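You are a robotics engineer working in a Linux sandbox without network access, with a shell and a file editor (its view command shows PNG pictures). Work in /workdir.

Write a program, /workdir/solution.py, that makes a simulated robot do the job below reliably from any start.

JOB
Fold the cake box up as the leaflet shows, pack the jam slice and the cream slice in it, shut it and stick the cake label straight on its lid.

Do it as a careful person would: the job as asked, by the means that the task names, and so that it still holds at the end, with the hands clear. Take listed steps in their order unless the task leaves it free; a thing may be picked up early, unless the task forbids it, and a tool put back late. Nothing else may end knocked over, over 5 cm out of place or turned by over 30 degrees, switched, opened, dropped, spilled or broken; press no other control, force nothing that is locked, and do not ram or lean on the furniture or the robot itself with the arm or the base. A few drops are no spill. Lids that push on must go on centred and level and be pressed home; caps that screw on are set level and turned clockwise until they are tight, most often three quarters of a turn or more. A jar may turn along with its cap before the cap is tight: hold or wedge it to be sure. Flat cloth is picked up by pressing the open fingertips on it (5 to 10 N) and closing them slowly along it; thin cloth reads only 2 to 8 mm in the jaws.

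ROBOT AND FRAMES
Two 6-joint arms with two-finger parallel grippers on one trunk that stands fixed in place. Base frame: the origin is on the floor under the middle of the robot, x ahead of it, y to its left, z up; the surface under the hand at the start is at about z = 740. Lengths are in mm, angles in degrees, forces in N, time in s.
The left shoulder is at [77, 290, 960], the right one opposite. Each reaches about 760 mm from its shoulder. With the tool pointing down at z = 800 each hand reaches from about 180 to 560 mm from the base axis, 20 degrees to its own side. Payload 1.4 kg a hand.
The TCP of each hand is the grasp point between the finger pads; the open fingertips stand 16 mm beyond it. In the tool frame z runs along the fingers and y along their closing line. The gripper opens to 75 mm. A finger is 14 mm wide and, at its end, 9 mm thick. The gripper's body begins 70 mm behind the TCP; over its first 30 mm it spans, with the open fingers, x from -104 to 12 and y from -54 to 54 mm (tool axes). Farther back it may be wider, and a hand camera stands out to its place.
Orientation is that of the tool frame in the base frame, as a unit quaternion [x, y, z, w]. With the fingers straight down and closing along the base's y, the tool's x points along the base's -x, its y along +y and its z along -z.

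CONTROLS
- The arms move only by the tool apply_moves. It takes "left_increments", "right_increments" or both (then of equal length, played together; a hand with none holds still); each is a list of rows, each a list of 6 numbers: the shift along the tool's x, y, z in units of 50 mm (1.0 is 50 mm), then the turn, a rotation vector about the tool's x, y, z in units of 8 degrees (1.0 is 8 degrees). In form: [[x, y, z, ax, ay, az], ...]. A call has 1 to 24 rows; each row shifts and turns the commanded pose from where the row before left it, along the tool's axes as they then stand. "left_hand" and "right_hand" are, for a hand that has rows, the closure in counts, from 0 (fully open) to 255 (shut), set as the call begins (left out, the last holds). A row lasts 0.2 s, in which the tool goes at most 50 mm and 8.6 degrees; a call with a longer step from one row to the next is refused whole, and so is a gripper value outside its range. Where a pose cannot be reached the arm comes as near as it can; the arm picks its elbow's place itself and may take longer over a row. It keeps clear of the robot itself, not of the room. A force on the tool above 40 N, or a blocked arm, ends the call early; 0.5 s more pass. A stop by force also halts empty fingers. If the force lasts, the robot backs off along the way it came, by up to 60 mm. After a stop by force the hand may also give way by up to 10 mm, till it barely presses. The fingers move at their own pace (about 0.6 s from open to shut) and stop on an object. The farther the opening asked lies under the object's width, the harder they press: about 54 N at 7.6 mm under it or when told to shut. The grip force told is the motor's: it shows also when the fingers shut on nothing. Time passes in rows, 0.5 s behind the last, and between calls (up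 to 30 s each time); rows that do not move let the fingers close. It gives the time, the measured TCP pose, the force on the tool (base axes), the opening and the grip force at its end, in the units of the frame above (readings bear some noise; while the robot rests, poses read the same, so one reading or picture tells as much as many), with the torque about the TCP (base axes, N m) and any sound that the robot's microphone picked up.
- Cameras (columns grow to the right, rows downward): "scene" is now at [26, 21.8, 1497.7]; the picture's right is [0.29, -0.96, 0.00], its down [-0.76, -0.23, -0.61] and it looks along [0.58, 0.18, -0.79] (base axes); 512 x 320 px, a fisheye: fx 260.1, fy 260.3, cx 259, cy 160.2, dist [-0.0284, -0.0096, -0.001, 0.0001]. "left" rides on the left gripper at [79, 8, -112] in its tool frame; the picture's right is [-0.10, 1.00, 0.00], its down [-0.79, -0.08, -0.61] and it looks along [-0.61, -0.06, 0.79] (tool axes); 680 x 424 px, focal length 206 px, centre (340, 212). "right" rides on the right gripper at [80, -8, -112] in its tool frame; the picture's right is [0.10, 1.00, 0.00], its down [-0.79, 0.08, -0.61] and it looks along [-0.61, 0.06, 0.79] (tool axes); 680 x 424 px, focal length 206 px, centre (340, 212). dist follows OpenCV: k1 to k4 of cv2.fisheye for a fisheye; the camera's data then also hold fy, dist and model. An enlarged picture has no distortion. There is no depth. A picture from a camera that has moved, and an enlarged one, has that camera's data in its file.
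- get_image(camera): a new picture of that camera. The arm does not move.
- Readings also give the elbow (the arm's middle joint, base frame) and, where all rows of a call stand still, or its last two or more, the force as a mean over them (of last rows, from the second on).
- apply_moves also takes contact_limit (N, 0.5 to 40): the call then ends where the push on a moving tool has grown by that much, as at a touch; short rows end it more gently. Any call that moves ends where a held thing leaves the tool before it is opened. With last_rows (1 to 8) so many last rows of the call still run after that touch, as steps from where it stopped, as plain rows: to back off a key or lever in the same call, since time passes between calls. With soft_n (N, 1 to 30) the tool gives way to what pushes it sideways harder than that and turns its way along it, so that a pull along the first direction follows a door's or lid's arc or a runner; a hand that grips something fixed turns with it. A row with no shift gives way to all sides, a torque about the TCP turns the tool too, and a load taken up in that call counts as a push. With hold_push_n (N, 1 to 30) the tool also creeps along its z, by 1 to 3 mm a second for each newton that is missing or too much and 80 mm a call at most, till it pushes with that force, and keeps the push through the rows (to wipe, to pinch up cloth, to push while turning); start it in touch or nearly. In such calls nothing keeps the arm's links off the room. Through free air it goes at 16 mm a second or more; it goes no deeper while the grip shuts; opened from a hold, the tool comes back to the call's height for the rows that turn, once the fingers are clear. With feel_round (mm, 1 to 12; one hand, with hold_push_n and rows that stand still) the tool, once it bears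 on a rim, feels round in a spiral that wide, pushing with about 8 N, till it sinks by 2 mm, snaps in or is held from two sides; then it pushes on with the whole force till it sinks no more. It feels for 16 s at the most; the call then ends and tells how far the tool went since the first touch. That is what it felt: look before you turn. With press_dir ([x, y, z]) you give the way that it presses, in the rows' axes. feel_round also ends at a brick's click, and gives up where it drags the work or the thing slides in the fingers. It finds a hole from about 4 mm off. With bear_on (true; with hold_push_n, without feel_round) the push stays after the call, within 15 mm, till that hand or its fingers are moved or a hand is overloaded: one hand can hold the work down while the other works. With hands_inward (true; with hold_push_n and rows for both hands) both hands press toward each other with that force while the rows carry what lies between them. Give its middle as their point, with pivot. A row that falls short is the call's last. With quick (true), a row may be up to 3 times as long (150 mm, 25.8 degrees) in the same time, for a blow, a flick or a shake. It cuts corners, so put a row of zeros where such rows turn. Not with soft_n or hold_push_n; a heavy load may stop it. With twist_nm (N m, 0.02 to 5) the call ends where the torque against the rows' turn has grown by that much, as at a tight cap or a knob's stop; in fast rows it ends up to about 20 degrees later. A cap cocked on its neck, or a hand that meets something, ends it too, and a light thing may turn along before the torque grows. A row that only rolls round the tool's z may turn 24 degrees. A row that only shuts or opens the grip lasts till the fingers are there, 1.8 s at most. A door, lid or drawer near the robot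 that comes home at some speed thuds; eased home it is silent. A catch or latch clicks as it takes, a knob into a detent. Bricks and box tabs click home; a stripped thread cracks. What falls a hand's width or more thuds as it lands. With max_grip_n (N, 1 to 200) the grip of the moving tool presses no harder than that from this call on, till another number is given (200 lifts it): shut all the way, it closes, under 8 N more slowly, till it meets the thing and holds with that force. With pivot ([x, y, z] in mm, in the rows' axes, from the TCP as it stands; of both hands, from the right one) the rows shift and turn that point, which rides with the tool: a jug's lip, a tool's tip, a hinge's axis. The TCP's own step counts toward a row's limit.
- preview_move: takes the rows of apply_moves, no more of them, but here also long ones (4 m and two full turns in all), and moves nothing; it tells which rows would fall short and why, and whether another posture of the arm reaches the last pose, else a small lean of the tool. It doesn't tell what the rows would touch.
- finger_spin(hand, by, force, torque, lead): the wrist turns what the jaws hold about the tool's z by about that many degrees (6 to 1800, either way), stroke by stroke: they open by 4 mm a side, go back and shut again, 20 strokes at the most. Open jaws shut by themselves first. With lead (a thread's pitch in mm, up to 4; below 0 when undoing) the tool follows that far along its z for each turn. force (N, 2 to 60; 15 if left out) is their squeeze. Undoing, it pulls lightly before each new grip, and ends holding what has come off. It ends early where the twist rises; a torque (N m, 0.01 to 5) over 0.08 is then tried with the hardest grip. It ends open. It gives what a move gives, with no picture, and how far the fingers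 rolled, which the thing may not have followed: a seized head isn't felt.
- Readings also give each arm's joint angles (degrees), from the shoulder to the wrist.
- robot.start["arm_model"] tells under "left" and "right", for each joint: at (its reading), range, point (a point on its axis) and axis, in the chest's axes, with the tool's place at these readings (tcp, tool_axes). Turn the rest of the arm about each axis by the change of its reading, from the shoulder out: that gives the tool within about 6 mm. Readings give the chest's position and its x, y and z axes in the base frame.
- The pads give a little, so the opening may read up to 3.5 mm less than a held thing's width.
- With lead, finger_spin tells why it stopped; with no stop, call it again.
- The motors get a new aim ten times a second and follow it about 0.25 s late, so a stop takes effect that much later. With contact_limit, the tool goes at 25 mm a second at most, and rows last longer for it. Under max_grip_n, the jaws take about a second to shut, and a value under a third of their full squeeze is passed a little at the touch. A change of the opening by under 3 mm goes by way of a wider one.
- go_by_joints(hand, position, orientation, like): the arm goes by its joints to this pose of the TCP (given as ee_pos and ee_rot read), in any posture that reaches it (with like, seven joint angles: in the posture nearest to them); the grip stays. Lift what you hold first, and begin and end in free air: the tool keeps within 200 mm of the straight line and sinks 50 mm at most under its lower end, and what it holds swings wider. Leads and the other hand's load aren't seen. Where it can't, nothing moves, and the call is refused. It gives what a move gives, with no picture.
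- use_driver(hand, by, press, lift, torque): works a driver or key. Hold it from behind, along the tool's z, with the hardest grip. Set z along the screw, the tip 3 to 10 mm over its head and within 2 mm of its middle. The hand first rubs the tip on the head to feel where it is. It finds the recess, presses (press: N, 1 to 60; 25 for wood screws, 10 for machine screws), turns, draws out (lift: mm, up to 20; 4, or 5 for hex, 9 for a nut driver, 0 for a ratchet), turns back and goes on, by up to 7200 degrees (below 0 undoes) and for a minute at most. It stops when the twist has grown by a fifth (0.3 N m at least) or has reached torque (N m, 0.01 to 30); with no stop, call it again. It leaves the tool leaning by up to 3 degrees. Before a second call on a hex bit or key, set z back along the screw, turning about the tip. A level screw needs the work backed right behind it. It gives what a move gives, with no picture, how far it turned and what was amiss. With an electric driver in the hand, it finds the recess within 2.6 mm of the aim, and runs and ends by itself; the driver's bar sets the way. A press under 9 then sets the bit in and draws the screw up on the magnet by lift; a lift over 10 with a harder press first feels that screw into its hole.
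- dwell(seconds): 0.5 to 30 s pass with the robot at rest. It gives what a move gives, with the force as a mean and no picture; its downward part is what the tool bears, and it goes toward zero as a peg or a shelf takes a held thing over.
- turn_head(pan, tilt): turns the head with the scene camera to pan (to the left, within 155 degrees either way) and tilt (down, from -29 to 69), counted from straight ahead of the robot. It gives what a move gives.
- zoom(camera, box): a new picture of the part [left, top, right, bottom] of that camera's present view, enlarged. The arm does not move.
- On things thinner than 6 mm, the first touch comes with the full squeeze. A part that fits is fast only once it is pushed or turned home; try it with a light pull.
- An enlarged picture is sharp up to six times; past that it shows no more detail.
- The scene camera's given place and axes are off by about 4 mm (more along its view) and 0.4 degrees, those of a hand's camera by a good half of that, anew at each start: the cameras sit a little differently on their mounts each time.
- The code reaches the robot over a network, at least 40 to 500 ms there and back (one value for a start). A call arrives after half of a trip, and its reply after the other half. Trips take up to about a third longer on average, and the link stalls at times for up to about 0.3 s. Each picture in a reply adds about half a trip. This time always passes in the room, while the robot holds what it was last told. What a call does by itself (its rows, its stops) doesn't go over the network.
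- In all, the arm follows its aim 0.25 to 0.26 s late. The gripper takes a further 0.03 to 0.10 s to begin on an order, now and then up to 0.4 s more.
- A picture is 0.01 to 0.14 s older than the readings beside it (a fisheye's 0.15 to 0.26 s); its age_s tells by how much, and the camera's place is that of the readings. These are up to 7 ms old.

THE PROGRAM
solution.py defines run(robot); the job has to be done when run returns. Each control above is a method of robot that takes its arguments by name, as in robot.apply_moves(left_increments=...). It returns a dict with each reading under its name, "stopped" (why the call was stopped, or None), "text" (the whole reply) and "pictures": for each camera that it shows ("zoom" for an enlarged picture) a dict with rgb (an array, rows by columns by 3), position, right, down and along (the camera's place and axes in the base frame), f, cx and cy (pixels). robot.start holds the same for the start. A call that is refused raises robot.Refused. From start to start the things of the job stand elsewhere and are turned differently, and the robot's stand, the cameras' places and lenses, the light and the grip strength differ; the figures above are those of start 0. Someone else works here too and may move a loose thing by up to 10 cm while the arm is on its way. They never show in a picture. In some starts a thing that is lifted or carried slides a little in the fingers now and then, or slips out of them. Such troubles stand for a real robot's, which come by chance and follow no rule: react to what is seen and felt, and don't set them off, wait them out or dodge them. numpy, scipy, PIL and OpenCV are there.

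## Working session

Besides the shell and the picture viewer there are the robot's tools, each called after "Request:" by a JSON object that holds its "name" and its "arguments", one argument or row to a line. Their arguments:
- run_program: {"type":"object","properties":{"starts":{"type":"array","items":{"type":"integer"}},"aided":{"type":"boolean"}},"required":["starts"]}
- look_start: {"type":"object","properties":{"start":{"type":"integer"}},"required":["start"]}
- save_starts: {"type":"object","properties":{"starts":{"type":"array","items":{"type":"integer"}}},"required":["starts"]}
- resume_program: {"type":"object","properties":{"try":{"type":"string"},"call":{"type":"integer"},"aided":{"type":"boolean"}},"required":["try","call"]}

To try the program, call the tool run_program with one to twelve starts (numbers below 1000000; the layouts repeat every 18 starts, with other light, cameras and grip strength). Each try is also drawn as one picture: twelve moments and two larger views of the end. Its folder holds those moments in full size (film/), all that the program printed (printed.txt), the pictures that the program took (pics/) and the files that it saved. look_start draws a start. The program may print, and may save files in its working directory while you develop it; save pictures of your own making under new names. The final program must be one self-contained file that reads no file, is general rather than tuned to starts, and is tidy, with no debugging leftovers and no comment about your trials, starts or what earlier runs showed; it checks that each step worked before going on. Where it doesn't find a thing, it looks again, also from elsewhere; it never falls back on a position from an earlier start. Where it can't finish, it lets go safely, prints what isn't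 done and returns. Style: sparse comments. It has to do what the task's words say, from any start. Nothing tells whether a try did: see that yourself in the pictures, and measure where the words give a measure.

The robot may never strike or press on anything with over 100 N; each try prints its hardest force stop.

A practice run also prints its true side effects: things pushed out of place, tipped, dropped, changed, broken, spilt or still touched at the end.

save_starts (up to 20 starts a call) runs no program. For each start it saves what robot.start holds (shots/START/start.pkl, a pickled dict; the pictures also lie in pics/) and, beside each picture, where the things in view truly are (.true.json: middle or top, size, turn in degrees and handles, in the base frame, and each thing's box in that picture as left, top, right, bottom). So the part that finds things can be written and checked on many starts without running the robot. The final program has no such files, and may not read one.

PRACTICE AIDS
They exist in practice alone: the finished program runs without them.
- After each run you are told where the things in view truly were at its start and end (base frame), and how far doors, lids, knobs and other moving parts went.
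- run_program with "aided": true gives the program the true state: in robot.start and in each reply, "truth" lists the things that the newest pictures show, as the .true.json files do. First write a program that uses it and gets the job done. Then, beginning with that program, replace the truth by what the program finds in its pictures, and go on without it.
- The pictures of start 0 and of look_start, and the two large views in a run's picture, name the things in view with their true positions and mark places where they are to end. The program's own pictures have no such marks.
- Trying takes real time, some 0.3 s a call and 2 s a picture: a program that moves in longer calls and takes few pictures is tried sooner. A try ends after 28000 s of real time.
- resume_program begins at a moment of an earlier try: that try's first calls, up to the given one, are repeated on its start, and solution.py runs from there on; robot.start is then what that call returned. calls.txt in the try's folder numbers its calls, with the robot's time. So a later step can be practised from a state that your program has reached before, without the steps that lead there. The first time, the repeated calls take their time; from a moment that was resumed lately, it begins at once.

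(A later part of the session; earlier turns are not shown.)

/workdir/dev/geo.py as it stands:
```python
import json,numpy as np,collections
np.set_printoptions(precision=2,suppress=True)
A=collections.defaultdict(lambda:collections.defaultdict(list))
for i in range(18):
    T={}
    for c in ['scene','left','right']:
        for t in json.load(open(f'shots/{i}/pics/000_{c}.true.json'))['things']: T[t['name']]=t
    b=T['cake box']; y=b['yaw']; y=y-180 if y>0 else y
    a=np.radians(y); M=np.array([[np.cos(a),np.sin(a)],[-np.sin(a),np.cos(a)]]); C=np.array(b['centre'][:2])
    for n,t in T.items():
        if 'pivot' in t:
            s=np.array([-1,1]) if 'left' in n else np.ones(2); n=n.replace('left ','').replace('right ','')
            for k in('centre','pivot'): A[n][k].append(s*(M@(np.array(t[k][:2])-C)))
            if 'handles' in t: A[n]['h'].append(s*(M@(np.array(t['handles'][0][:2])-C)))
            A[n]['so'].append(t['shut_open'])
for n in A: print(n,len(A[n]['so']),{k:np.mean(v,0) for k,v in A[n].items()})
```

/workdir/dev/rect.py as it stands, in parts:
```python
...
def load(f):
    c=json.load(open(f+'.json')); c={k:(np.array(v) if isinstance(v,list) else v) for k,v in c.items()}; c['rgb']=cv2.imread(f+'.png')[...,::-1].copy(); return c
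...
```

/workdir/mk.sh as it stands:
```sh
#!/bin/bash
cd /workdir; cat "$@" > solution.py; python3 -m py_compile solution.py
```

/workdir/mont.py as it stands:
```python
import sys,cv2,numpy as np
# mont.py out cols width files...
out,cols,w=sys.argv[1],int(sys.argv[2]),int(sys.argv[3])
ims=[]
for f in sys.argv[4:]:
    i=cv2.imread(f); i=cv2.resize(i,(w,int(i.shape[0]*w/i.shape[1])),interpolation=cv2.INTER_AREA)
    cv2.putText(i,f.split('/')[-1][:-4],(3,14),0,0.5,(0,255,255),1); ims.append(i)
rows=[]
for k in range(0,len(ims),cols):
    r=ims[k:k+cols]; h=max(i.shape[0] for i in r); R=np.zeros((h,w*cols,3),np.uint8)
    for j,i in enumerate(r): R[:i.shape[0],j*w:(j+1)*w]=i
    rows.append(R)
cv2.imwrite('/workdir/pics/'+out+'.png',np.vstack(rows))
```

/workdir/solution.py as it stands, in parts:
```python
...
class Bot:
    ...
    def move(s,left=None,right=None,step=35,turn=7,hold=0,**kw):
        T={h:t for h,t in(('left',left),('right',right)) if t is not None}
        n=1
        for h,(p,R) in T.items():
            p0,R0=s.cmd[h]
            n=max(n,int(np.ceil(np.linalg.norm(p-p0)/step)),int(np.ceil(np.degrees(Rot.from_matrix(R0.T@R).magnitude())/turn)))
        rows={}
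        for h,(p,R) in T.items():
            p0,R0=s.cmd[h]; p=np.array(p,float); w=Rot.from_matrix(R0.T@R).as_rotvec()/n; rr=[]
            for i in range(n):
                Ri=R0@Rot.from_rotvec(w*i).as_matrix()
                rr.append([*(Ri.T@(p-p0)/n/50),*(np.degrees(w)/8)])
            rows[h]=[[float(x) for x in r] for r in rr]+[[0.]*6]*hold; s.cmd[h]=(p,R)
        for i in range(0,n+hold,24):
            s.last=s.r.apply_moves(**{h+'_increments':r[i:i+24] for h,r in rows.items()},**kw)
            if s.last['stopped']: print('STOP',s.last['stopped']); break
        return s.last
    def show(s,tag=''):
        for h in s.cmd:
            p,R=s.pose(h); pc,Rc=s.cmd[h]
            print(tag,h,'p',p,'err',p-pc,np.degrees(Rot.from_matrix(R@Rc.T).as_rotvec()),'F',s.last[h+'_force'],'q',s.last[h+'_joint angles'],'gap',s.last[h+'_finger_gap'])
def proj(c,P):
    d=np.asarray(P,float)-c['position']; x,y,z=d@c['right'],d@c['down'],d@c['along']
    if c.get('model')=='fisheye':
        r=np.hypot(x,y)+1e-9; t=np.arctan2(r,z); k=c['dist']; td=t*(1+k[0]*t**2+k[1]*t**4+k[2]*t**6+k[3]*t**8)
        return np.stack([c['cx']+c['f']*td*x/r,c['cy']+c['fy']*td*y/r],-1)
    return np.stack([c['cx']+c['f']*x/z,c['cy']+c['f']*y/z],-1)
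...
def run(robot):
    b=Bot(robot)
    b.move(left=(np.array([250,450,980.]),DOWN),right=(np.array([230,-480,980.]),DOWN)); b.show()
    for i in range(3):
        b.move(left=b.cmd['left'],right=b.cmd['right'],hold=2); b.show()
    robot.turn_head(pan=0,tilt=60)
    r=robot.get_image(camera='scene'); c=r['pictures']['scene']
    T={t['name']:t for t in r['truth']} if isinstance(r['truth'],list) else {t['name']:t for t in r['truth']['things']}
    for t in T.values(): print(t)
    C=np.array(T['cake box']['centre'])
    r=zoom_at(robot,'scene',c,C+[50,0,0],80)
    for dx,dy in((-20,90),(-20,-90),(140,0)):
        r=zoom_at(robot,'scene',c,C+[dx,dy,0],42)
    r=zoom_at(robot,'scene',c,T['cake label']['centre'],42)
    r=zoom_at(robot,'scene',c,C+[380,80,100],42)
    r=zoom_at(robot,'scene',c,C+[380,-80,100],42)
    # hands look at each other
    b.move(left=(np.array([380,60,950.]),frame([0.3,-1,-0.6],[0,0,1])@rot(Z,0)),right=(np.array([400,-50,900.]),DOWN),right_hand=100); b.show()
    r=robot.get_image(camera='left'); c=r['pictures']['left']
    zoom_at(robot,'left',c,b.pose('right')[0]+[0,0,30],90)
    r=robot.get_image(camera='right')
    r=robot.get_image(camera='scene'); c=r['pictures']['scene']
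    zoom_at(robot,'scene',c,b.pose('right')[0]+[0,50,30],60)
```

View /workdir/pics/rect.png

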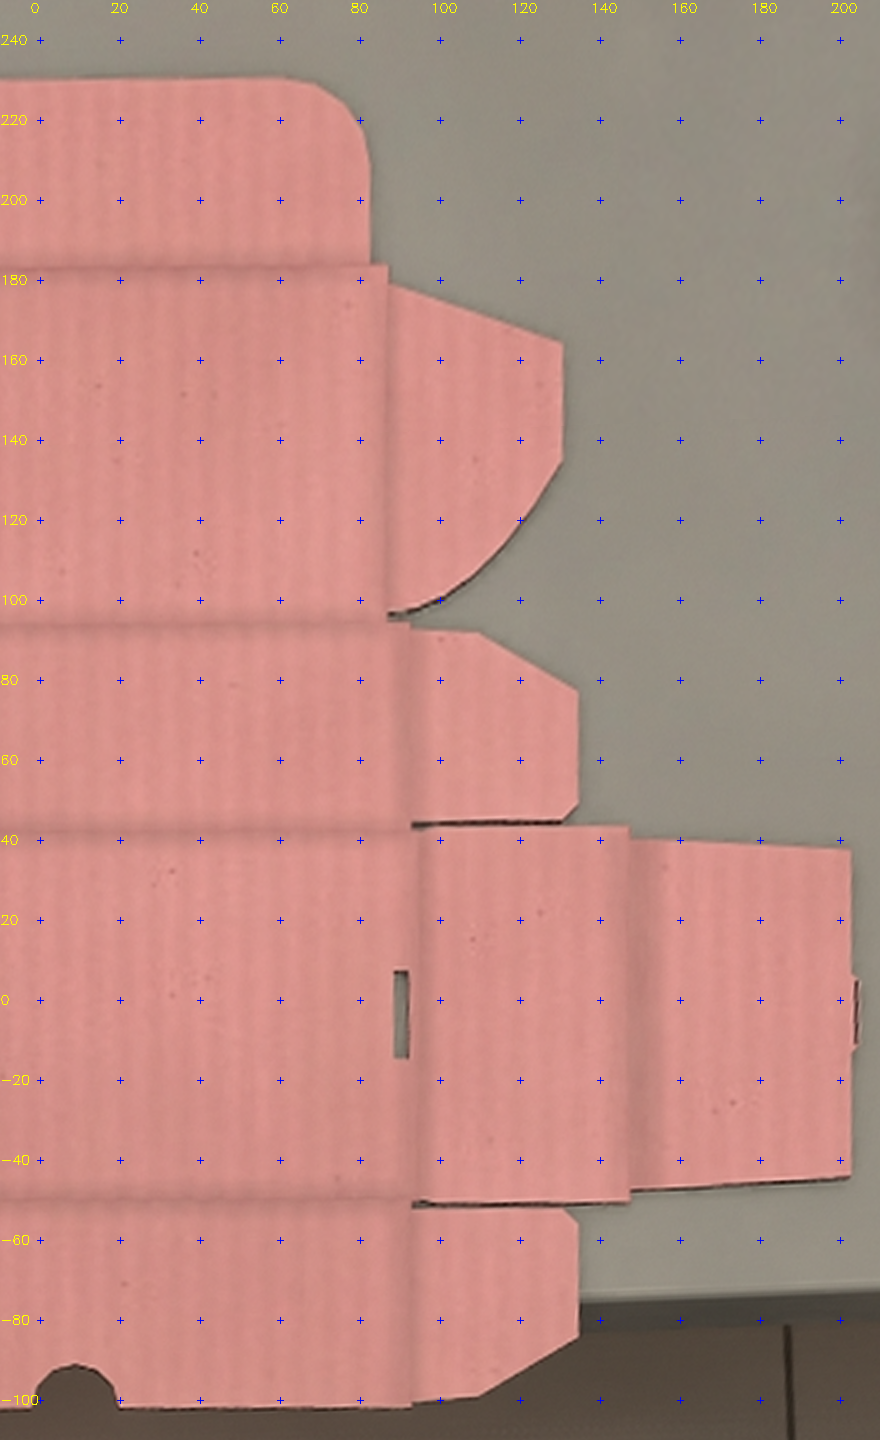

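```bash
cd /workdir; sed -i 's/; y=y-180 if y>0 else y//' dev/geo.py; python3 dev/geo.py; python3 mont.py m 2 680 shots/7/pics/000_right.png shots/11/pics/000_right.png shots/6/pics/000_left.png shots/10/pics/000_right.png
```

```text
cake box wall top 34 {'centre': array([140.19,   0.03]), 'pivot': array([137.88,   0.02]), 'so': array([90.,  0.])}
cake box inner wall 29 {'centre': array([167.89,  -0.04]), 'pivot': array([142.58,   0.01]), 'h': array([185.85,   0.04]), 'so': array([90.,  0.])}
cake box outer wall 33 {'centre': array([111.94,  -0.03]), 'pivot': array([85.71, -0.01]), 'so': array([90.,  0.])}
cake box back ear 27 {'centre': array([102.95,  70.28]), 'pivot': array([83.29, 72.59]), 'h': array([117.33,  66.54]), 'so': array([90.,  0.])}
cake box front ear 32 {'centre': array([103.12, -70.21]), 'pivot': array([ 83.38, -72.5 ]), 'h': array([117.43, -66.41]), 'so': array([90.,  0.])}
cake box front wall 14 {'centre': array([ -0.07, -71.7 ]), 'pivot': array([ -0.1 , -45.96]), 'so': array([90.,  0.])}
cake box lid wing 10 {'centre': array([ 96.32, 143.88]), 'pivot': array([ 77.27, 142.05]), 'h': array([113.22, 153.19]), 'so': array([90.,  0.])}
cake box back wall 10 {'centre': array([-0.36, 72.13]), 'pivot': array([-0.19, 46.  ]), 'so': array([90.,  0.])}
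cake box tuck flap 2 {'centre': array([ -0.1 , 210.42]), 'pivot': array([ -0.01, 187.63]), 'h': array([  0.37, 225.56]), 'so': array([90.,  0.])}
cake box lid 4 {'centre': array([ -0.  , 142.79]), 'pivot': array([-0.25, 97.89]), 'so': array([90.,  0.])}
```

View /workdir/pics/m.png

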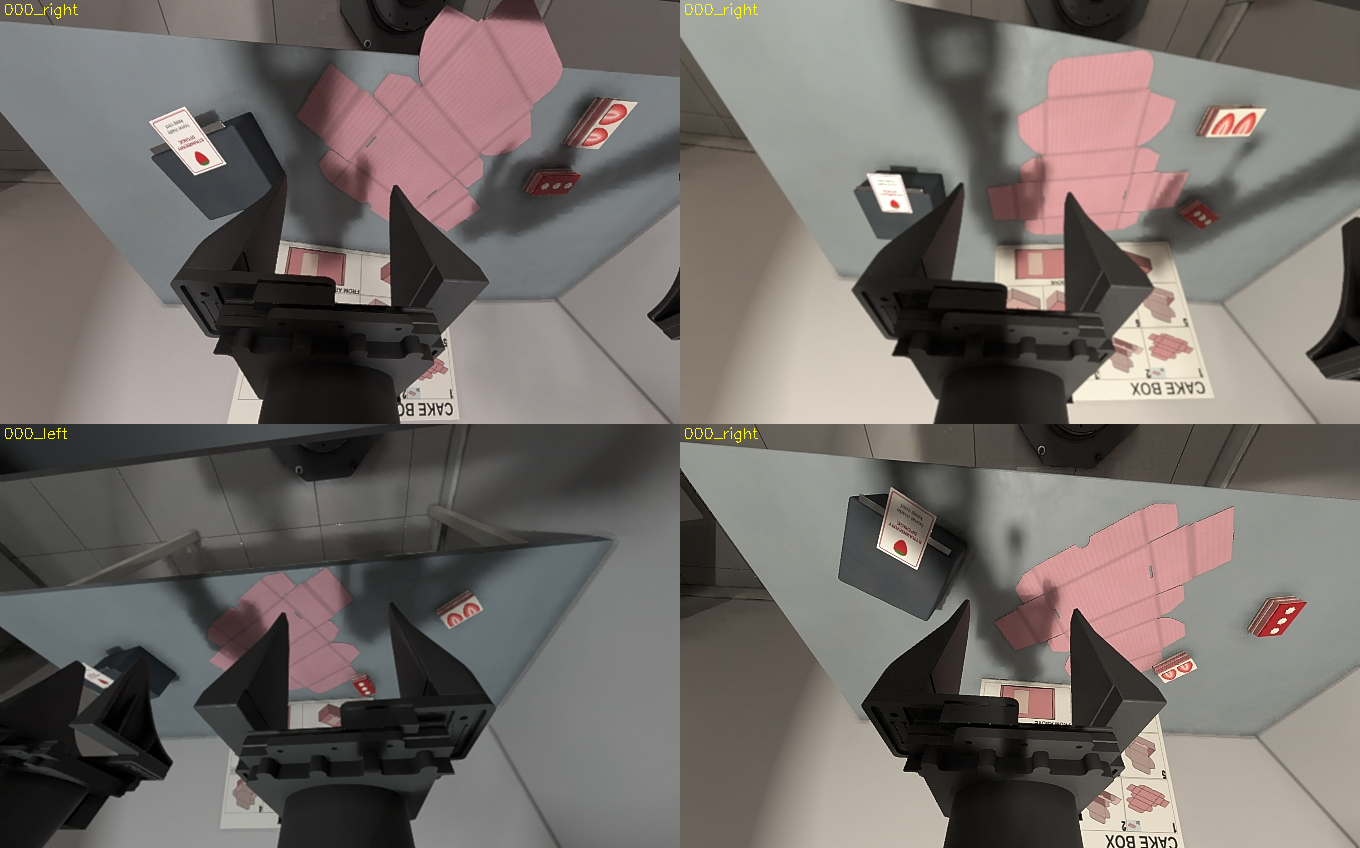

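```bash
cd /workdir; cat runs/004_start8/calls.txt | tr '\n' ';'
cat > dev/kin.py <<'E'
import pickle,numpy as np
np.set_printoptions(precision=2,suppress=True,linewidth=200)
from scipy.spatial.transform import Rotation as Rot
for s in (0,1,5,10):
  for h in('left','right'):
    m=pickle.load(open(f'shots/{s}/start.pkl','rb'))['arm_model'][h]
    pts=np.array(m['point']);ax=np.array(m['axis']);tcp=np.array(m['tcp']);R=np.array(m['tool_axes']).T
    tgt=np.array([0,0,0,90,90,90,0])
    for j in range(7):
        if j==2: continue
        Q=Rot.from_rotvec(ax[j]*np.radians(tgt[j]-m['at'][j])).as_matrix(); p=pts[j].copy()
        pts[j:]=(pts[j:]-p)@Q.T+p; ax[j:]=ax[j:]@Q.T; tcp=Q@(tcp-p)+p; R=Q@R
    print(s,h,pts.ravel(),tcp); 
    if s==0: print(ax,R)
E
python3 dev/kin.py
```

```text
1 2.9 s apply_moves;2 4.2 s apply_moves;3 5.4 s apply_moves;4 6.7 s apply_moves;5 8.0 s turn_head;6 8.1 s get_image;7 8.3 s zoom;8 8.5 s zoom;9 8.8 s zoom;10 9.0 s zoom;11 9.2 s zoom;12 9.4 s zoom;13 9.6 s zoom;14 13.5 s apply_moves;15 13.7 s get_image;16 13.9 s zoom;17 14.1 s get_image;18 14.3 s get_image;19 14.5 s zoom;0 left [ 60.   300.   -40.9   79.98 299.93   0.    79.98 299.93   0.    80.02 300.02 264.02 324.97 300.02 323.99 364.52 300.01 249.96 325.05 299.99 214.67] [280.98 300.03  83.71]
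[[ 0.  0. -1.]
 [-0.  1.  0.]
 [ 0.  0.  0.]
 [-0.  1.  0.]
 [-0.  1.  0.]
 [ 1.  0. -0.]
 [ 0. -0.  1.]] [[-1. -0. -0.]
 [-0.  1.  0.]
 [ 0. -0. -1.]]
0 right [  60.   -300.    -40.9    79.98 -299.98    0.     79.98 -299.98    0.     80.01 -299.99  263.99  325.02 -299.93  324.02  364.52 -299.96  249.96  325.02 -299.96  214.72] [ 280.97 -299.97   83.7 ]
[[ 0.  0.  1.]
 [-0.  1.  0.]
 [ 0.  0.  0.]
 [-0.  1.  0.]
 [-0.  1.  0.]
 [-1. -0.  0.]
 [-0. -0. -1.]] [[-1. -0. -0.]
 [-0.  1. -0.]
 [ 0. -0. -1.]]
1 left [ 60.   300.   -40.9   79.96 299.99   0.    79.96 299.99   0.    80.05 299.98 264.02 325.05 299.98 324.03 364.49 300.03 249.98 325.   299.95 214.73] [280.97 299.94  83.73]
1 right [  60.   -300.    -40.9    79.99 -299.93    0.     79.99 -299.93    0.     79.97 -299.99  264.02  325.01 -299.91  324.    364.53 -299.98  249.95  325.   -299.97  214.69] [ 281.05 -299.95   83.67]
5 left [ 60.   300.   -40.9   79.97 299.95   0.    79.97 299.95   0.    80.03 299.95 264.04 324.98 300.01 323.99 364.47 300.03 249.91 324.97 300.03 214.68] [280.95 299.99  83.7 ]
5 right [  60.   -300.    -40.9    79.97 -299.97   -0.     79.97 -299.97   -0.     80.   -299.97  263.97  325.   -299.97  323.98  364.5  -299.96  249.95  325.   -299.96  214.66] [ 280.97 -300.02   83.68]
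10 left [ 60.   300.   -40.9   79.97 300.02   0.    79.97 300.02   0.    80.   299.95 263.97 325.02 299.9  323.98 364.46 299.97 250.02 325.07 299.98 214.67] [281.06 299.99  83.71]
10 right [  60.   -300.    -40.9    80.   -299.99    0.     80.   -299.99    0.     79.97 -299.99  264.02  324.99 -299.95  324.06  364.48 -300.    250.05  325.03 -300.    214.76] [ 281.01 -300.07   83.76]
```

```bash
cd /workdir
cat > dev/lib0.py <<'E'
import numpy as np, cv2, time, pickle
from scipy.spatial.transform import Rotation as Rot
np.set_printoptions(precision=1, suppress=True, linewidth=200)
RESUME=None
def unit(v):
    v=np.asarray(v,float); return v/np.linalg.norm(v)
def rot(axis,deg): return Rot.from_rotvec(unit(axis)*np.radians(deg)).as_matrix()
def V(*a): return np.array(a,float)
X,Y,Z=np.eye(3)
DOWN=np.diag([-1.,1,-1])
def frame(z,x):
    z=unit(z); x=unit(np.asarray(x,float)-z*np.dot(x,z)); return np.column_stack([x,np.cross(z,x),z])
STD=('clock','left_','right_','chest','head pan','left joints','right joints')
class Bot:
    def __init__(s,robot):
        s.r=robot; s.last=robot.start; s.n=0; s.log={}; s.mem={}
        s.cmd={h:s.pose(h) for h in('left','right')}
        if RESUME:
            s.n,s.log=RESUME[0],pickle.loads(bytes.fromhex(RESUME[1])); s.cmd,s.mem=pickle.loads(s.log[s.n])
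    def call(s,name,**kw):
        r=getattr(s.r,name)(**kw); s.n+=1
        if 'left_ee_pos' in r: s.last=r
        s.reply=r
        ex=[l for l in r['text'].split('\n') if not l.startswith(STD) and l!='taken' and 'times; it has' not in l]
        if ex or r['stopped']: print(f'  [{s.n}]',r['stopped'],ex)
        s.save(); return r
    def save(s):
        s.log[s.n]=pickle.dumps((s.cmd,s.mem)); pickle.dump(s.log,open('state.pkl','wb'))
    def pose(s,h):
        return np.array(s.last[h+'_ee_pos']),Rot.from_quat(s.last[h+'_ee_rot']).as_matrix()
    def path(s,left=None,right=None,step=35,turn=7,hold=0,**kw):
        T={h:t for h,t in(('left',left),('right',right)) if t is not None}
        rows={h:[] for h in T}; poses={h:[] for h in T}; cur=dict(s.cmd)
        for k in range(max(len(t) for t in T.values())):
            n=1; tg={h:t[min(k,len(t)-1)] for h,t in T.items()}
            for h,(p,R) in tg.items():
                p0,R0=cur[h]
                n=max(n,int(np.ceil(np.linalg.norm(p-p0)/step)),int(np.ceil(np.degrees(Rot.from_matrix(R0.T@R).magnitude())/turn)))
            for h,(p,R) in tg.items():
                p0,R0=cur[h]; p=np.array(p,float); w=Rot.from_matrix(R0.T@R).as_rotvec()/n
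                for i in range(n):
                    Ri=R0@Rot.from_rotvec(w*i).as_matrix()
                    rows[h].append([float(x) for x in(*(Ri.T@(p-p0)/n/50),*(np.degrees(w)/8))])
                    poses[h].append((p0+(p-p0)*(i+1)/n,R0@Rot.from_rotvec(w*(i+1)).as_matrix()))
                cur[h]=(p,R)
        for h in T: rows[h]+=[[0.]*6]*hold; poses[h]+=[cur[h]]*hold
        N=len(rows[h])
        for i in range(0,N,24):
            for h in T: s.cmd[h]=poses[h][min(i+24,N)-1]
            s.call('apply_moves',**{h+'_increments':r[i:i+24] for h,r in rows.items()},**kw)
            if s.last['stopped']: break
        return s.last
    def move(s,left=None,right=None,**kw):
        return s.path(None if left is None else [left],None if right is None else [right],**kw)
    def show(s,tag='',hands=('left','right')):
        for h in hands:
            p,R=s.pose(h); pc,Rc=s.cmd[h]
            print(f'[{s.n}]',tag,h[0],p,'err',p-pc,np.degrees(Rot.from_matrix(R@Rc.T).as_rotvec()),'F',V(*s.last[h+'_force']),'q',np.round(s.last[h+'_joint angles'])[[0,1,3,4,5,6]].astype(int),'gap',s.last[h+'_finger_gap'])
    def pic(s,cam): return s.call('get_image',camera=cam)['pictures'][cam]
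    def zoom(s,cam,c,P,half):
        u,v=proj(c,P); H,W=c['rgb'].shape[:2]
        u=np.clip(u,half,W-half); v=np.clip(v,half,H-half)
        return s.call('zoom',camera=cam,box=[int(u-half),int(v-half),int(u+half),int(v+half)])['pictures']['zoom']
    def truth(s):
        r=s.reply if hasattr(s,'reply') else s.last
        return {t['name'].replace('cake box ',''):t for t in r.get('truth',[])}
    def angles(s,tag=''):
        T=s.truth(); b=T.get('cake box',{})
        print(f'[{s.n}]',tag,b.get('centre'),b.get('yaw'),b.get('tilt'),{''.join(w[0] for w in n.split()):int(t['now']) for n,t in sorted(T.items()) if 'now' in t})
def proj(c,P):
    d=np.asarray(P,float)-c['position']; x,y,z=d@c['right'],d@c['down'],d@c['along']
    if c.get('model')=='fisheye':
        r=np.hypot(x,y)+1e-9; t=np.arctan2(r,z); k=c['dist']; td=t*(1+k[0]*t**2+k[1]*t**4+k[2]*t**6+k[3]*t**8)
        return np.stack([c['cx']+c['f']*td*x/r,c['cy']+c['fy']*td*y/r],-1)
    return np.stack([c['cx']+c['f']*x/z,c['cy']+c['f']*y/z],-1)
def tip(p,R,off=(0,0,16)): return (np.asarray(p,float)-R@V(*off),R)
E
cat > res.sh <<'E'
#!/bin/bash
# res.sh rundir call files... : build solution.py for a resume
cd /workdir; R=$1; N=$2; shift; shift
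cat "$@" > solution.py
python3 - <<P
import pickle,glob
f=glob.glob('runs/$R*/**/state.pkl',recursive=True)[0]
log=pickle.load(open(f,'rb')); log={$N:log[$N]}
open('solution.py','a').write('\nRESUME=($N,%r)\n'%pickle.dumps(log).hex())
P
python3 -m py_compile solution.py
E
chmod +x res.sh
cat > dev/e2.py <<'E'
def run(robot):
    b=Bot(robot)
    b.call('turn_head',pan=0,tilt=60)
    RL=frame([0,-1,-0.3],[-1,0,0])
    b.move(left=(V(330,200,950),RL),right=(V(350,-100,1000),DOWN),right_hand=255,hold=2); b.show()
    c=b.pic('left'); b.zoom('left',c,b.pose('right')[0]+[0,0,30],70)
    c=b.pic('right'); b.zoom('right',c,b.pose('right')[0],50)
    b.move(right=(V(350,-100,1000),rot(Z,90)@DOWN),hold=2); b.show()
    c=b.pic('left'); b.zoom('left',c,b.pose('right')[0]+[0,0,30],70)
    b.move(right=(V(350,-100,1000),rot(Z,90)@DOWN),right_hand=0,hold=4); b.show()
    b.zoom('left',c,b.pose('right')[0]+[0,0,30],70)
    b.move(left=(V(380,200,950),DOWN),right=(V(380,-100,950),DOWN),left_hand=255,right_hand=255)
    for y in (70,50,30,10):
        b.move(left=(V(380,y,950),DOWN),right=(V(380,-y,950),DOWN),hold=1); b.show()
    c=b.pic('scene'); b.zoom('scene',c,V(380,0,1000),70)
    L=rot(X,-30)@DOWN; Rr=rot(X,30)@DOWN
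    b.move(left=(V(380,100,950),L),right=(V(380,-100,950),Rr))
    for y in (50,30,20,12):
        b.move(left=(V(380,y,950),L),right=(V(380,-y,950),Rr),hold=1); b.show()
    b.zoom('scene',c,V(380,0,1000),70)
E
./mk.sh dev/lib0.py dev/e2.py
```

```text
(no output)
```

Request:
{"name": "run_program", "arguments": {
  "starts": [3],
  "aided": true
}}

```text
start 3: the program ran to its end; ended at 24 s after 24 calls; force stops 0; side effects: none; picture: runs/005_start3/film.png
truly, at the start (base frame, mm): cake box middle [407.0, -41.0, 741.0], turned -89.0 degrees; jam slice middle [354.0, 199.0, 753.0], turned -63.0 degrees; cake box inside top [411.0, -41.0, 742.0], turned -89.0 degrees; cream slice middle [621.0, 228.0, 753.0], turned -139.0 degrees; cake label middle [468.0, -371.0, 815.0], turned -108.0 degrees; cake box right front ear middle [339.0, -145.0, 741.0], turned to -0.0 degrees (shut 90.0, open 0.0); cake box left front ear middle [335.0, 61.0, 741.0], turned to -0.0 degrees (shut 90.0, open 0.0); cake box right outer wall middle [409.0, -153.0, 741.0], turned to -0.0 degrees (shut 90.0, open 0.0); cake box right wall top middle [409.0, -181.0, 741.0], turned to -0.0 degrees (shut 90.0, open 0.0); cake box front wall middle [335.0, -42.0, 741.0], turned to 0.0 degrees (shut 90.0, open 0.0); cake box right inner wall middle [410.0, -209.0, 741.0], turned to -0.0 degrees (shut 90.0, open 0.0); cake box left outer wall middle [405.0, 71.0, 741.0], turned to -0.0 degrees (shut 90.0, open 0.0); cake box left wall top middle [405.0, 99.0, 741.0], turned to -0.0 degrees (shut 90.0, open 0.0); cake box left inner wall middle [404.0, 127.0, 741.0], turned to -0.0 degrees (shut 90.0, open 0.0); cake box right back ear middle [479.0, -143.0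, 741.0], turned to 0.0 degrees (shut 90.0, open 0.0); cake box left back ear middle [475.0, 63.0, 741.0], turned to 0.0 degrees (shut 90.0, open 0.0)
truly, at the end (base frame, mm): cake box middle [407.0, -41.0, 741.0], turned -89.0 degrees; jam slice middle [354.0, 199.0, 753.0], turned -63.0 degrees; cake box inside top [411.0, -41.0, 742.0], turned -89.0 degrees; cream slice middle [621.0, 228.0, 753.0], turned -139.0 degrees; cake label middle [468.0, -371.0, 815.0], turned -108.0 degrees; cake box left outer wall middle [405.0, 71.0, 741.0], turned to -0.0 degrees (shut 90.0, open 0.0); cake box left wall top middle [405.0, 99.0, 741.0], turned to -0.0 degrees (shut 90.0, open 0.0); cake box left front ear middle [335.0, 61.0, 741.0], turned to -0.0 degrees (shut 90.0, open 0.0); cake box left inner wall middle [404.0, 127.0, 741.0], turned to -0.0 degrees (shut 90.0, open 0.0); cake box front wall middle [335.0, -42.0, 741.0], turned to 0.0 degrees (shut 90.0, open 0.0); cake box right front ear middle [339.0, -145.0, 741.0], turned to -0.0 degrees (shut 90.0, open 0.0); cake box right outer wall middle [409.0, -153.0, 741.0], turned to -0.0 degrees (shut 90.0, open 0.0); cake box left back ear middle [475.0, 63.0, 741.0], turned to 0.0 degrees (shut 90.0, open 0.0); cake box back wall middle [479.0, -40.0, 741.0], turned to -0.0 degrees (shut 90.0, open 0.0); cake box right wall top middle [409.0, -181.0, 741.0], turned to -0.0 degrees (shut 90.0, open 0.0); cake box right back ear middle [479.0, -143.0, 741.0], turned to 0.0 degrees (shut 90.0, open 0.0)
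truly, parts that move: cake box right front ear turns from 90 (shut) to 0 (open) degrees: -0 at the start, -0 to -0 on the way, -0 at the end; cake box left front ear turns from 90 (shut) to 0 (open) degrees: -0 at the start, -0 to -0 on the way, -0 at the end; cake box right outer wall turns from 90 (shut) to 0 (open) degrees: -0 at the start, -0 to -0 on the way, -0 at the end; cake box right wall top turns from 90 (shut) to 0 (open) degrees: -0 at the start, -0 to -0 on the way, -0 at the end; cake box front wall turns from 90 (shut) to 0 (open) degrees: 0 at the start, 0 to 0 on the way, 0 at the end; cake box right inner wall turns from 90 (shut) to 0 (open) degrees: -0 at the start, -0 to -0 on the way, -0 at the end; cake box left outer wall turns from 90 (shut) to 0 (open) degrees: -0 at the start, -0 to -0 on the way, -0 at the end; cake box left wall top turns from 90 (shut) to 0 (open) degrees: -0 at the start, -0 to -0 on the way, -0 at the end
r as the arm can: row 1 (row 1: the arm would meet the other arm; short by 11.0 mm and 0.0 degrees)', 'right hand out of reach, approached as far as the arm can: row 1 (row 1: the arm would meet the other arm; short by 11.0 mm and 0.0 degrees)', 'stops so far: 2', 'stopped in row 1 (left hand): the arm was blocked (arm near the other arm); the commanded pose is now the measured one']
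[15]  l [380.   74.4 949.6] err [ 0.  44.4 -0.4] [-0.6 -0.3  0. ] F [-1.   1.1 -0.6] q [32 36 64 79 90 32] gap 0.1
[15]  r [381.3 -70.4 952.9] err [  1.3 -40.4   2.9] [ 0.2 -0.5  0.2] F [-1.   0.8  0. ] q [32 37 62 81 90 32] gap 0.0
  [16] stopped in row 1 (left hand): the arm was blocked (arm near the other arm); the commanded pose is now the measured one ['left hand out of reach, approached as far as the arm can: row 1 (row 1: the arm would meet the other arm; short by 11.0 mm and 0.0 degrees)', 'right hand out of reach, approached as far as the arm can: row 1 (row 1: the arm would meet the other arm; short by 12.0 mm and 0.0 degrees)', 'stops so far: 3', 'stopped in row 1 (left hand): the arm was blocked (arm near the other arm); the commanded pose is now the measured one']
[16]  l [380.5  74.4 949.5] err [ 0.5 64.4 -0.5] [-0.6 -0.3  0.1] F [ 1.5 -0.4  0.7] q [32 36 64 79 90 32] gap 0.1
[16]  r [381.7 -70.2 953.3] err [  1.7 -60.2   3.3] [ 0.3 -0.5  0.1] F [0.9 0.2 1. ] q [32 37 62 81 90 32] gap 0.0
  [19] None ['stops so far: 3']
  [20] None ['stops so far: 3']
[20]  l [379.3 116.2 951.5] err [-0.7 66.2  1.5] [-0.9 -0.4 -0. ] F [-3.8  1.4  0. ] q [15 21 92 58 60 18] gap 0.1
[20]  r [ 381.9 -109.7  952.4] err [  1.9 -59.7   2.4] [ 0.4 -0.3 -0.1] F [-5.7 -0.7 -3.9] q [16 22 90 58 61 19] gap 0.0
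  [21] None ['stops so far: 3']
[21]  l [378.1  96.1 951.3] err [-1.9 66.1  1.3] [-0.9 -0.  -0.1] F [-2.2  0.7 -1.4] q [18 22 91 57 61 21] gap 0.1
[21]  r [381.1 -89.9 951.8] err [  1.1 -59.9   1.8] [ 0.4 -0.   0.1] F [-4.8 -0.9 -1.7] q [19 23 89 57 62 22] gap 0.0
  [22] None ['stops so far: 3']
[22]  l [378.2  85.5 952.8] err [-1.8 65.5  2.8] [-0.9 -0.1 -0.1] F [-2.   1.3 -0.1] q [20 22 90 56 61 22] gap 0.1
[22]  r [380.8 -79.7 953.4] err [  0.8 -59.7   3.4] [ 0.4 -0.1  0.1] F [-2.5 -0.7 -1.8] q [20 23 88 57 62 23] gap 0.0
  [23] None ['stops so far: 3']
[23]  l [379.6  76.7 951.2] err [-0.4 64.7  1.2] [-0.9 -0.  -0.1] F [-1.9  1.4 -0.3] q [21 23 89 56 62 24] gap 0.1
[23]  r [380.7 -72.4 952.5] err [  0.7 -60.4   2.5] [ 0.4 -0.   0.1] F [-2.2 -0.7  0.3] q [22 24 88 56 62 24] gap 0.0
```

```bash
cd /workdir; R=runs/005_start3; head -22 $R/printed.txt | cut -c1-400; ls $R $R/pics | grep -v json | tr '\n' ' '; python3 mont.py m 3 512 $(ls $R/pics/*zoom.png)
```

```text
[2]  l [328.9 200.  951.4] err [-1.1  0.   1.4] [ 0.4 -0.2 -0.3] F [-2.1 -1.7  0.5] q [-11  27 108  76  20 -33] gap 74.8
[2]  r [ 350.8 -100.4  999.7] err [ 0.8 -0.4 -0.3] [ 0.5 -0.3  0. ] F [-1.5 -1.6 -1.2] q [31 27 67 86 90 31] gap 0.0
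[7]  l [329.  200.1 951.4] err [-1.   0.1  1.4] [ 0.4 -0.2 -0.3] F [-1.6 -1.8  0.7] q [-11  28 107  76  20 -33] gap 74.8
[7]  r [ 349.3 -100.5  997.8] err [-0.7 -0.5 -2.2] [-0.3  0.3 -0.4] F [5.5 5.2 2.7] q [ 40  25  70  85  90 -50] gap 0.0
[10]  l [329.1 200.1 951.4] err [-0.9  0.1  1.4] [ 0.4 -0.2 -0.3] F [-2.2 -1.3  1.1] q [-11  28 107  76  20 -33] gap 74.8
[10]  r [ 349.6 -100.8  998.7] err [-0.4 -0.8 -1.3] [-0.2  0.  -0.2] F [-0.5 -1.5 -1. ] q [ 40  24  70  85  90 -50] gap 75.2
[13]  l [379.2  75.2 948.9] err [-0.8  5.2 -1.1] [-0.5 -0.2  0. ] F [-5.8  3.8 -3.6] q [32 36 65 79 90 32] gap 0.1
[13]  r [380.9 -70.2 952.6] err [ 0.9 -0.2  2.6] [ 0.2 -0.3  0.2] F [-2.8 -2.6 -1.7] q [32 37 62 81 90 32] gap 0.0
  [14] stopped in row 1 (left hand): the arm was blocked (arm near the other arm); the commanded pose is now the measured one ['left hand out of reach, approached as far as the arm can: row 1 (row 1: the arm would meet the other arm; short by 12.0 mm and 0.0 degrees)', 'right hand out of reach, approached as far as the arm can: row 1 (row 1: the arm would meet the other arm; short by 11.0 mm and 0
[14]  l [379.8  74.6 949.2] err [-0.2 24.6 -0.8] [-0.7 -0.3  0. ] F [-0.4  0.6 -0.3] q [32 36 65 79 90 32] gap 0.1
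[14]  r [381.4 -70.2 952.8] err [  1.4 -20.2   2.8] [ 0.2 -0.5  0.2] F [ 0.8 -0.1  0.3] q [32 37 62 81 90 32] gap 0.0
  [15] stopped in row 1 (left hand): the arm was blocked (arm near the other arm); the commanded pose is now the measured one ['left hand out of reach, approached as far as the arm can: row 1 (row 1: the arm would meet the other arm; short by 11.0 mm and 0.0 degrees)', 'right hand out of reach, approached as far as the arm can: row 1 (row 1: the arm would meet the other arm; short by 11.0 mm and 0
[15]  l [380.   74.4 949.6] err [ 0.  44.4 -0.4] [-0.6 -0.3  0. ] F [-1.   1.1 -0.6] q [32 36 64 79 90 32] gap 0.1
[15]  r [381.3 -70.4 952.9] err [  1.3 -40.4   2.9] [ 0.2 -0.5  0.2] F [-1.   0.8  0. ] q [32 37 62 81 90 32] gap 0.0
  [16] stopped in row 1 (left hand): the arm was blocked (arm near the other arm); the commanded pose is now the measured one ['left hand out of reach, approached as far as the arm can: row 1 (row 1: the arm would meet the other arm; short by 11.0 mm and 0.0 degrees)', 'right hand out of reach, approached as far as the arm can: row 1 (row 1: the arm would meet the other arm; short by 12.0 mm and 0
[16]  l [380.5  74.4 949.5] err [ 0.5 64.4 -0.5] [-0.6 -0.3  0.1] F [ 1.5 -0.4  0.7] q [32 36 64 79 90 32] gap 0.1
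[16]  r [381.7 -70.2 953.3] err [  1.7 -60.2   3.3] [ 0.3 -0.5  0.1] F [0.9 0.2 1. ] q [32 37 62 81 90 32] gap 0.0
  [19] None ['stops so far: 3']
  [20] None ['stops so far: 3']
[20]  l [379.3 116.2 951.5] err [-0.7 66.2  1.5] [-0.9 -0.4 -0. ] F [-3.8  1.4  0. ] q [15 21 92 58 60 18] gap 0.1
[20]  r [ 381.9 -109.7  952.4] err [  1.9 -59.7   2.4] [ 0.4 -0.3 -0.1] F [-5.7 -0.7 -3.9] q [16 22 90 58 61 19] gap 0.0
  [21] None ['stops so far: 3']
runs/005_start3: calls.txt film film.png pics printed.txt solution.py state.pkl  runs/005_start3/pics: 000_left.png 000_right.png 000_scene.png 003_left.png 004_zoom.png 005_right.png 006_zoom.png 009_left.png 010_zoom.png 012_zoom.png 019_scene.png 020_zoom.png 027_zoom.png 
```

View /workdir/pics/m.png

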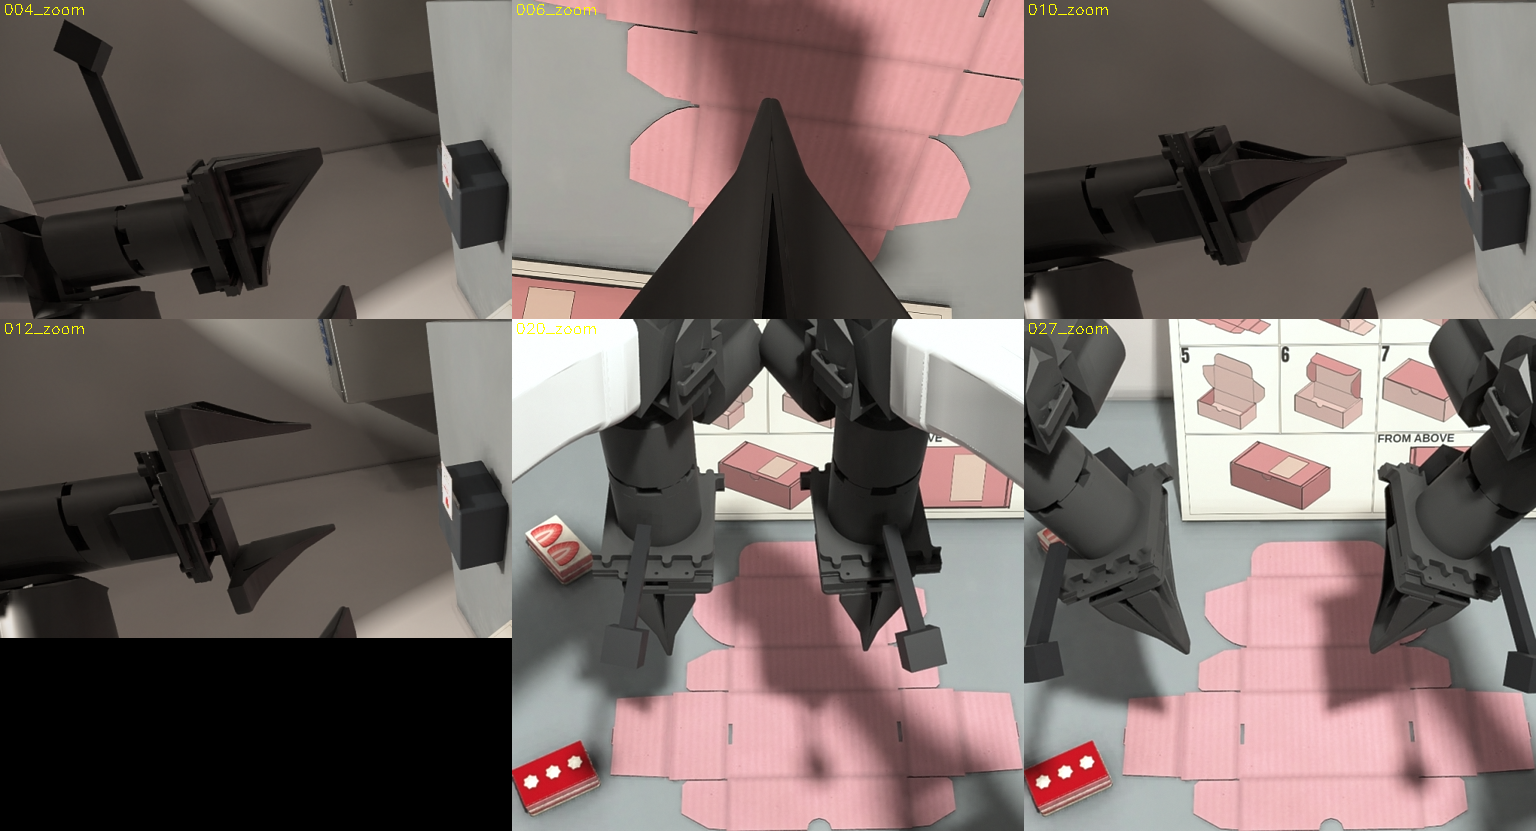

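```bash
cd /workdir; python3 - <<'E'
s=open('dev/lib0.py').read()
s=s.replace("""        if ex or r['stopped']: print(f'  [{s.n}]',r['stopped'],ex)
""","""        if r['stopped'] and 'commanded pose is now the measured' in r['text']:
            for h in s.cmd:
                if h+'_increments' in kw: s.cmd[h]=s.pose(h)
        ex=[l[:260] for l in ex if not l.startswith('stops so far')]
        if ex: print(f'  [{s.n}]',ex)
""")
open('dev/lib0.py','w').write(s)
E
cat > dev/e3.py <<'E'
def run(robot):
    b=Bot(robot)
    b.call('turn_head',pan=0,tilt=60)
    L=rot(X,-30)@DOWN; R=rot(X,45)@DOWN; F=(0,-37.5,16)
    b.move(left=tip(V(407,0,790),L),right=tip(V(410,-262,790),R,F),left_hand=255,right_hand=0,hold=1); b.show()
    for z in (760,750,745,740,735,730):
        b.move(left=tip(V(407,0,z),L),right=tip(V(410,-262,z),R,F),hold=2); b.show(z)
    c=b.pic('scene'); b.zoom('scene',c,V(410,-200,750),45); b.angles()
    cr=b.pic('right')
    for y in (-250,-240,-232,-224,-216,-206):
        b.move(right=tip(V(410,y,733),R,F),step=5,hold=1); b.show(y,['right']); b.angles()
    b.zoom('scene',c,V(410,-200,750),45); b.angles()
    cr=b.pic('right')
E
./mk.sh dev/lib0.py dev/e3.py
```

```text
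(no output)
```

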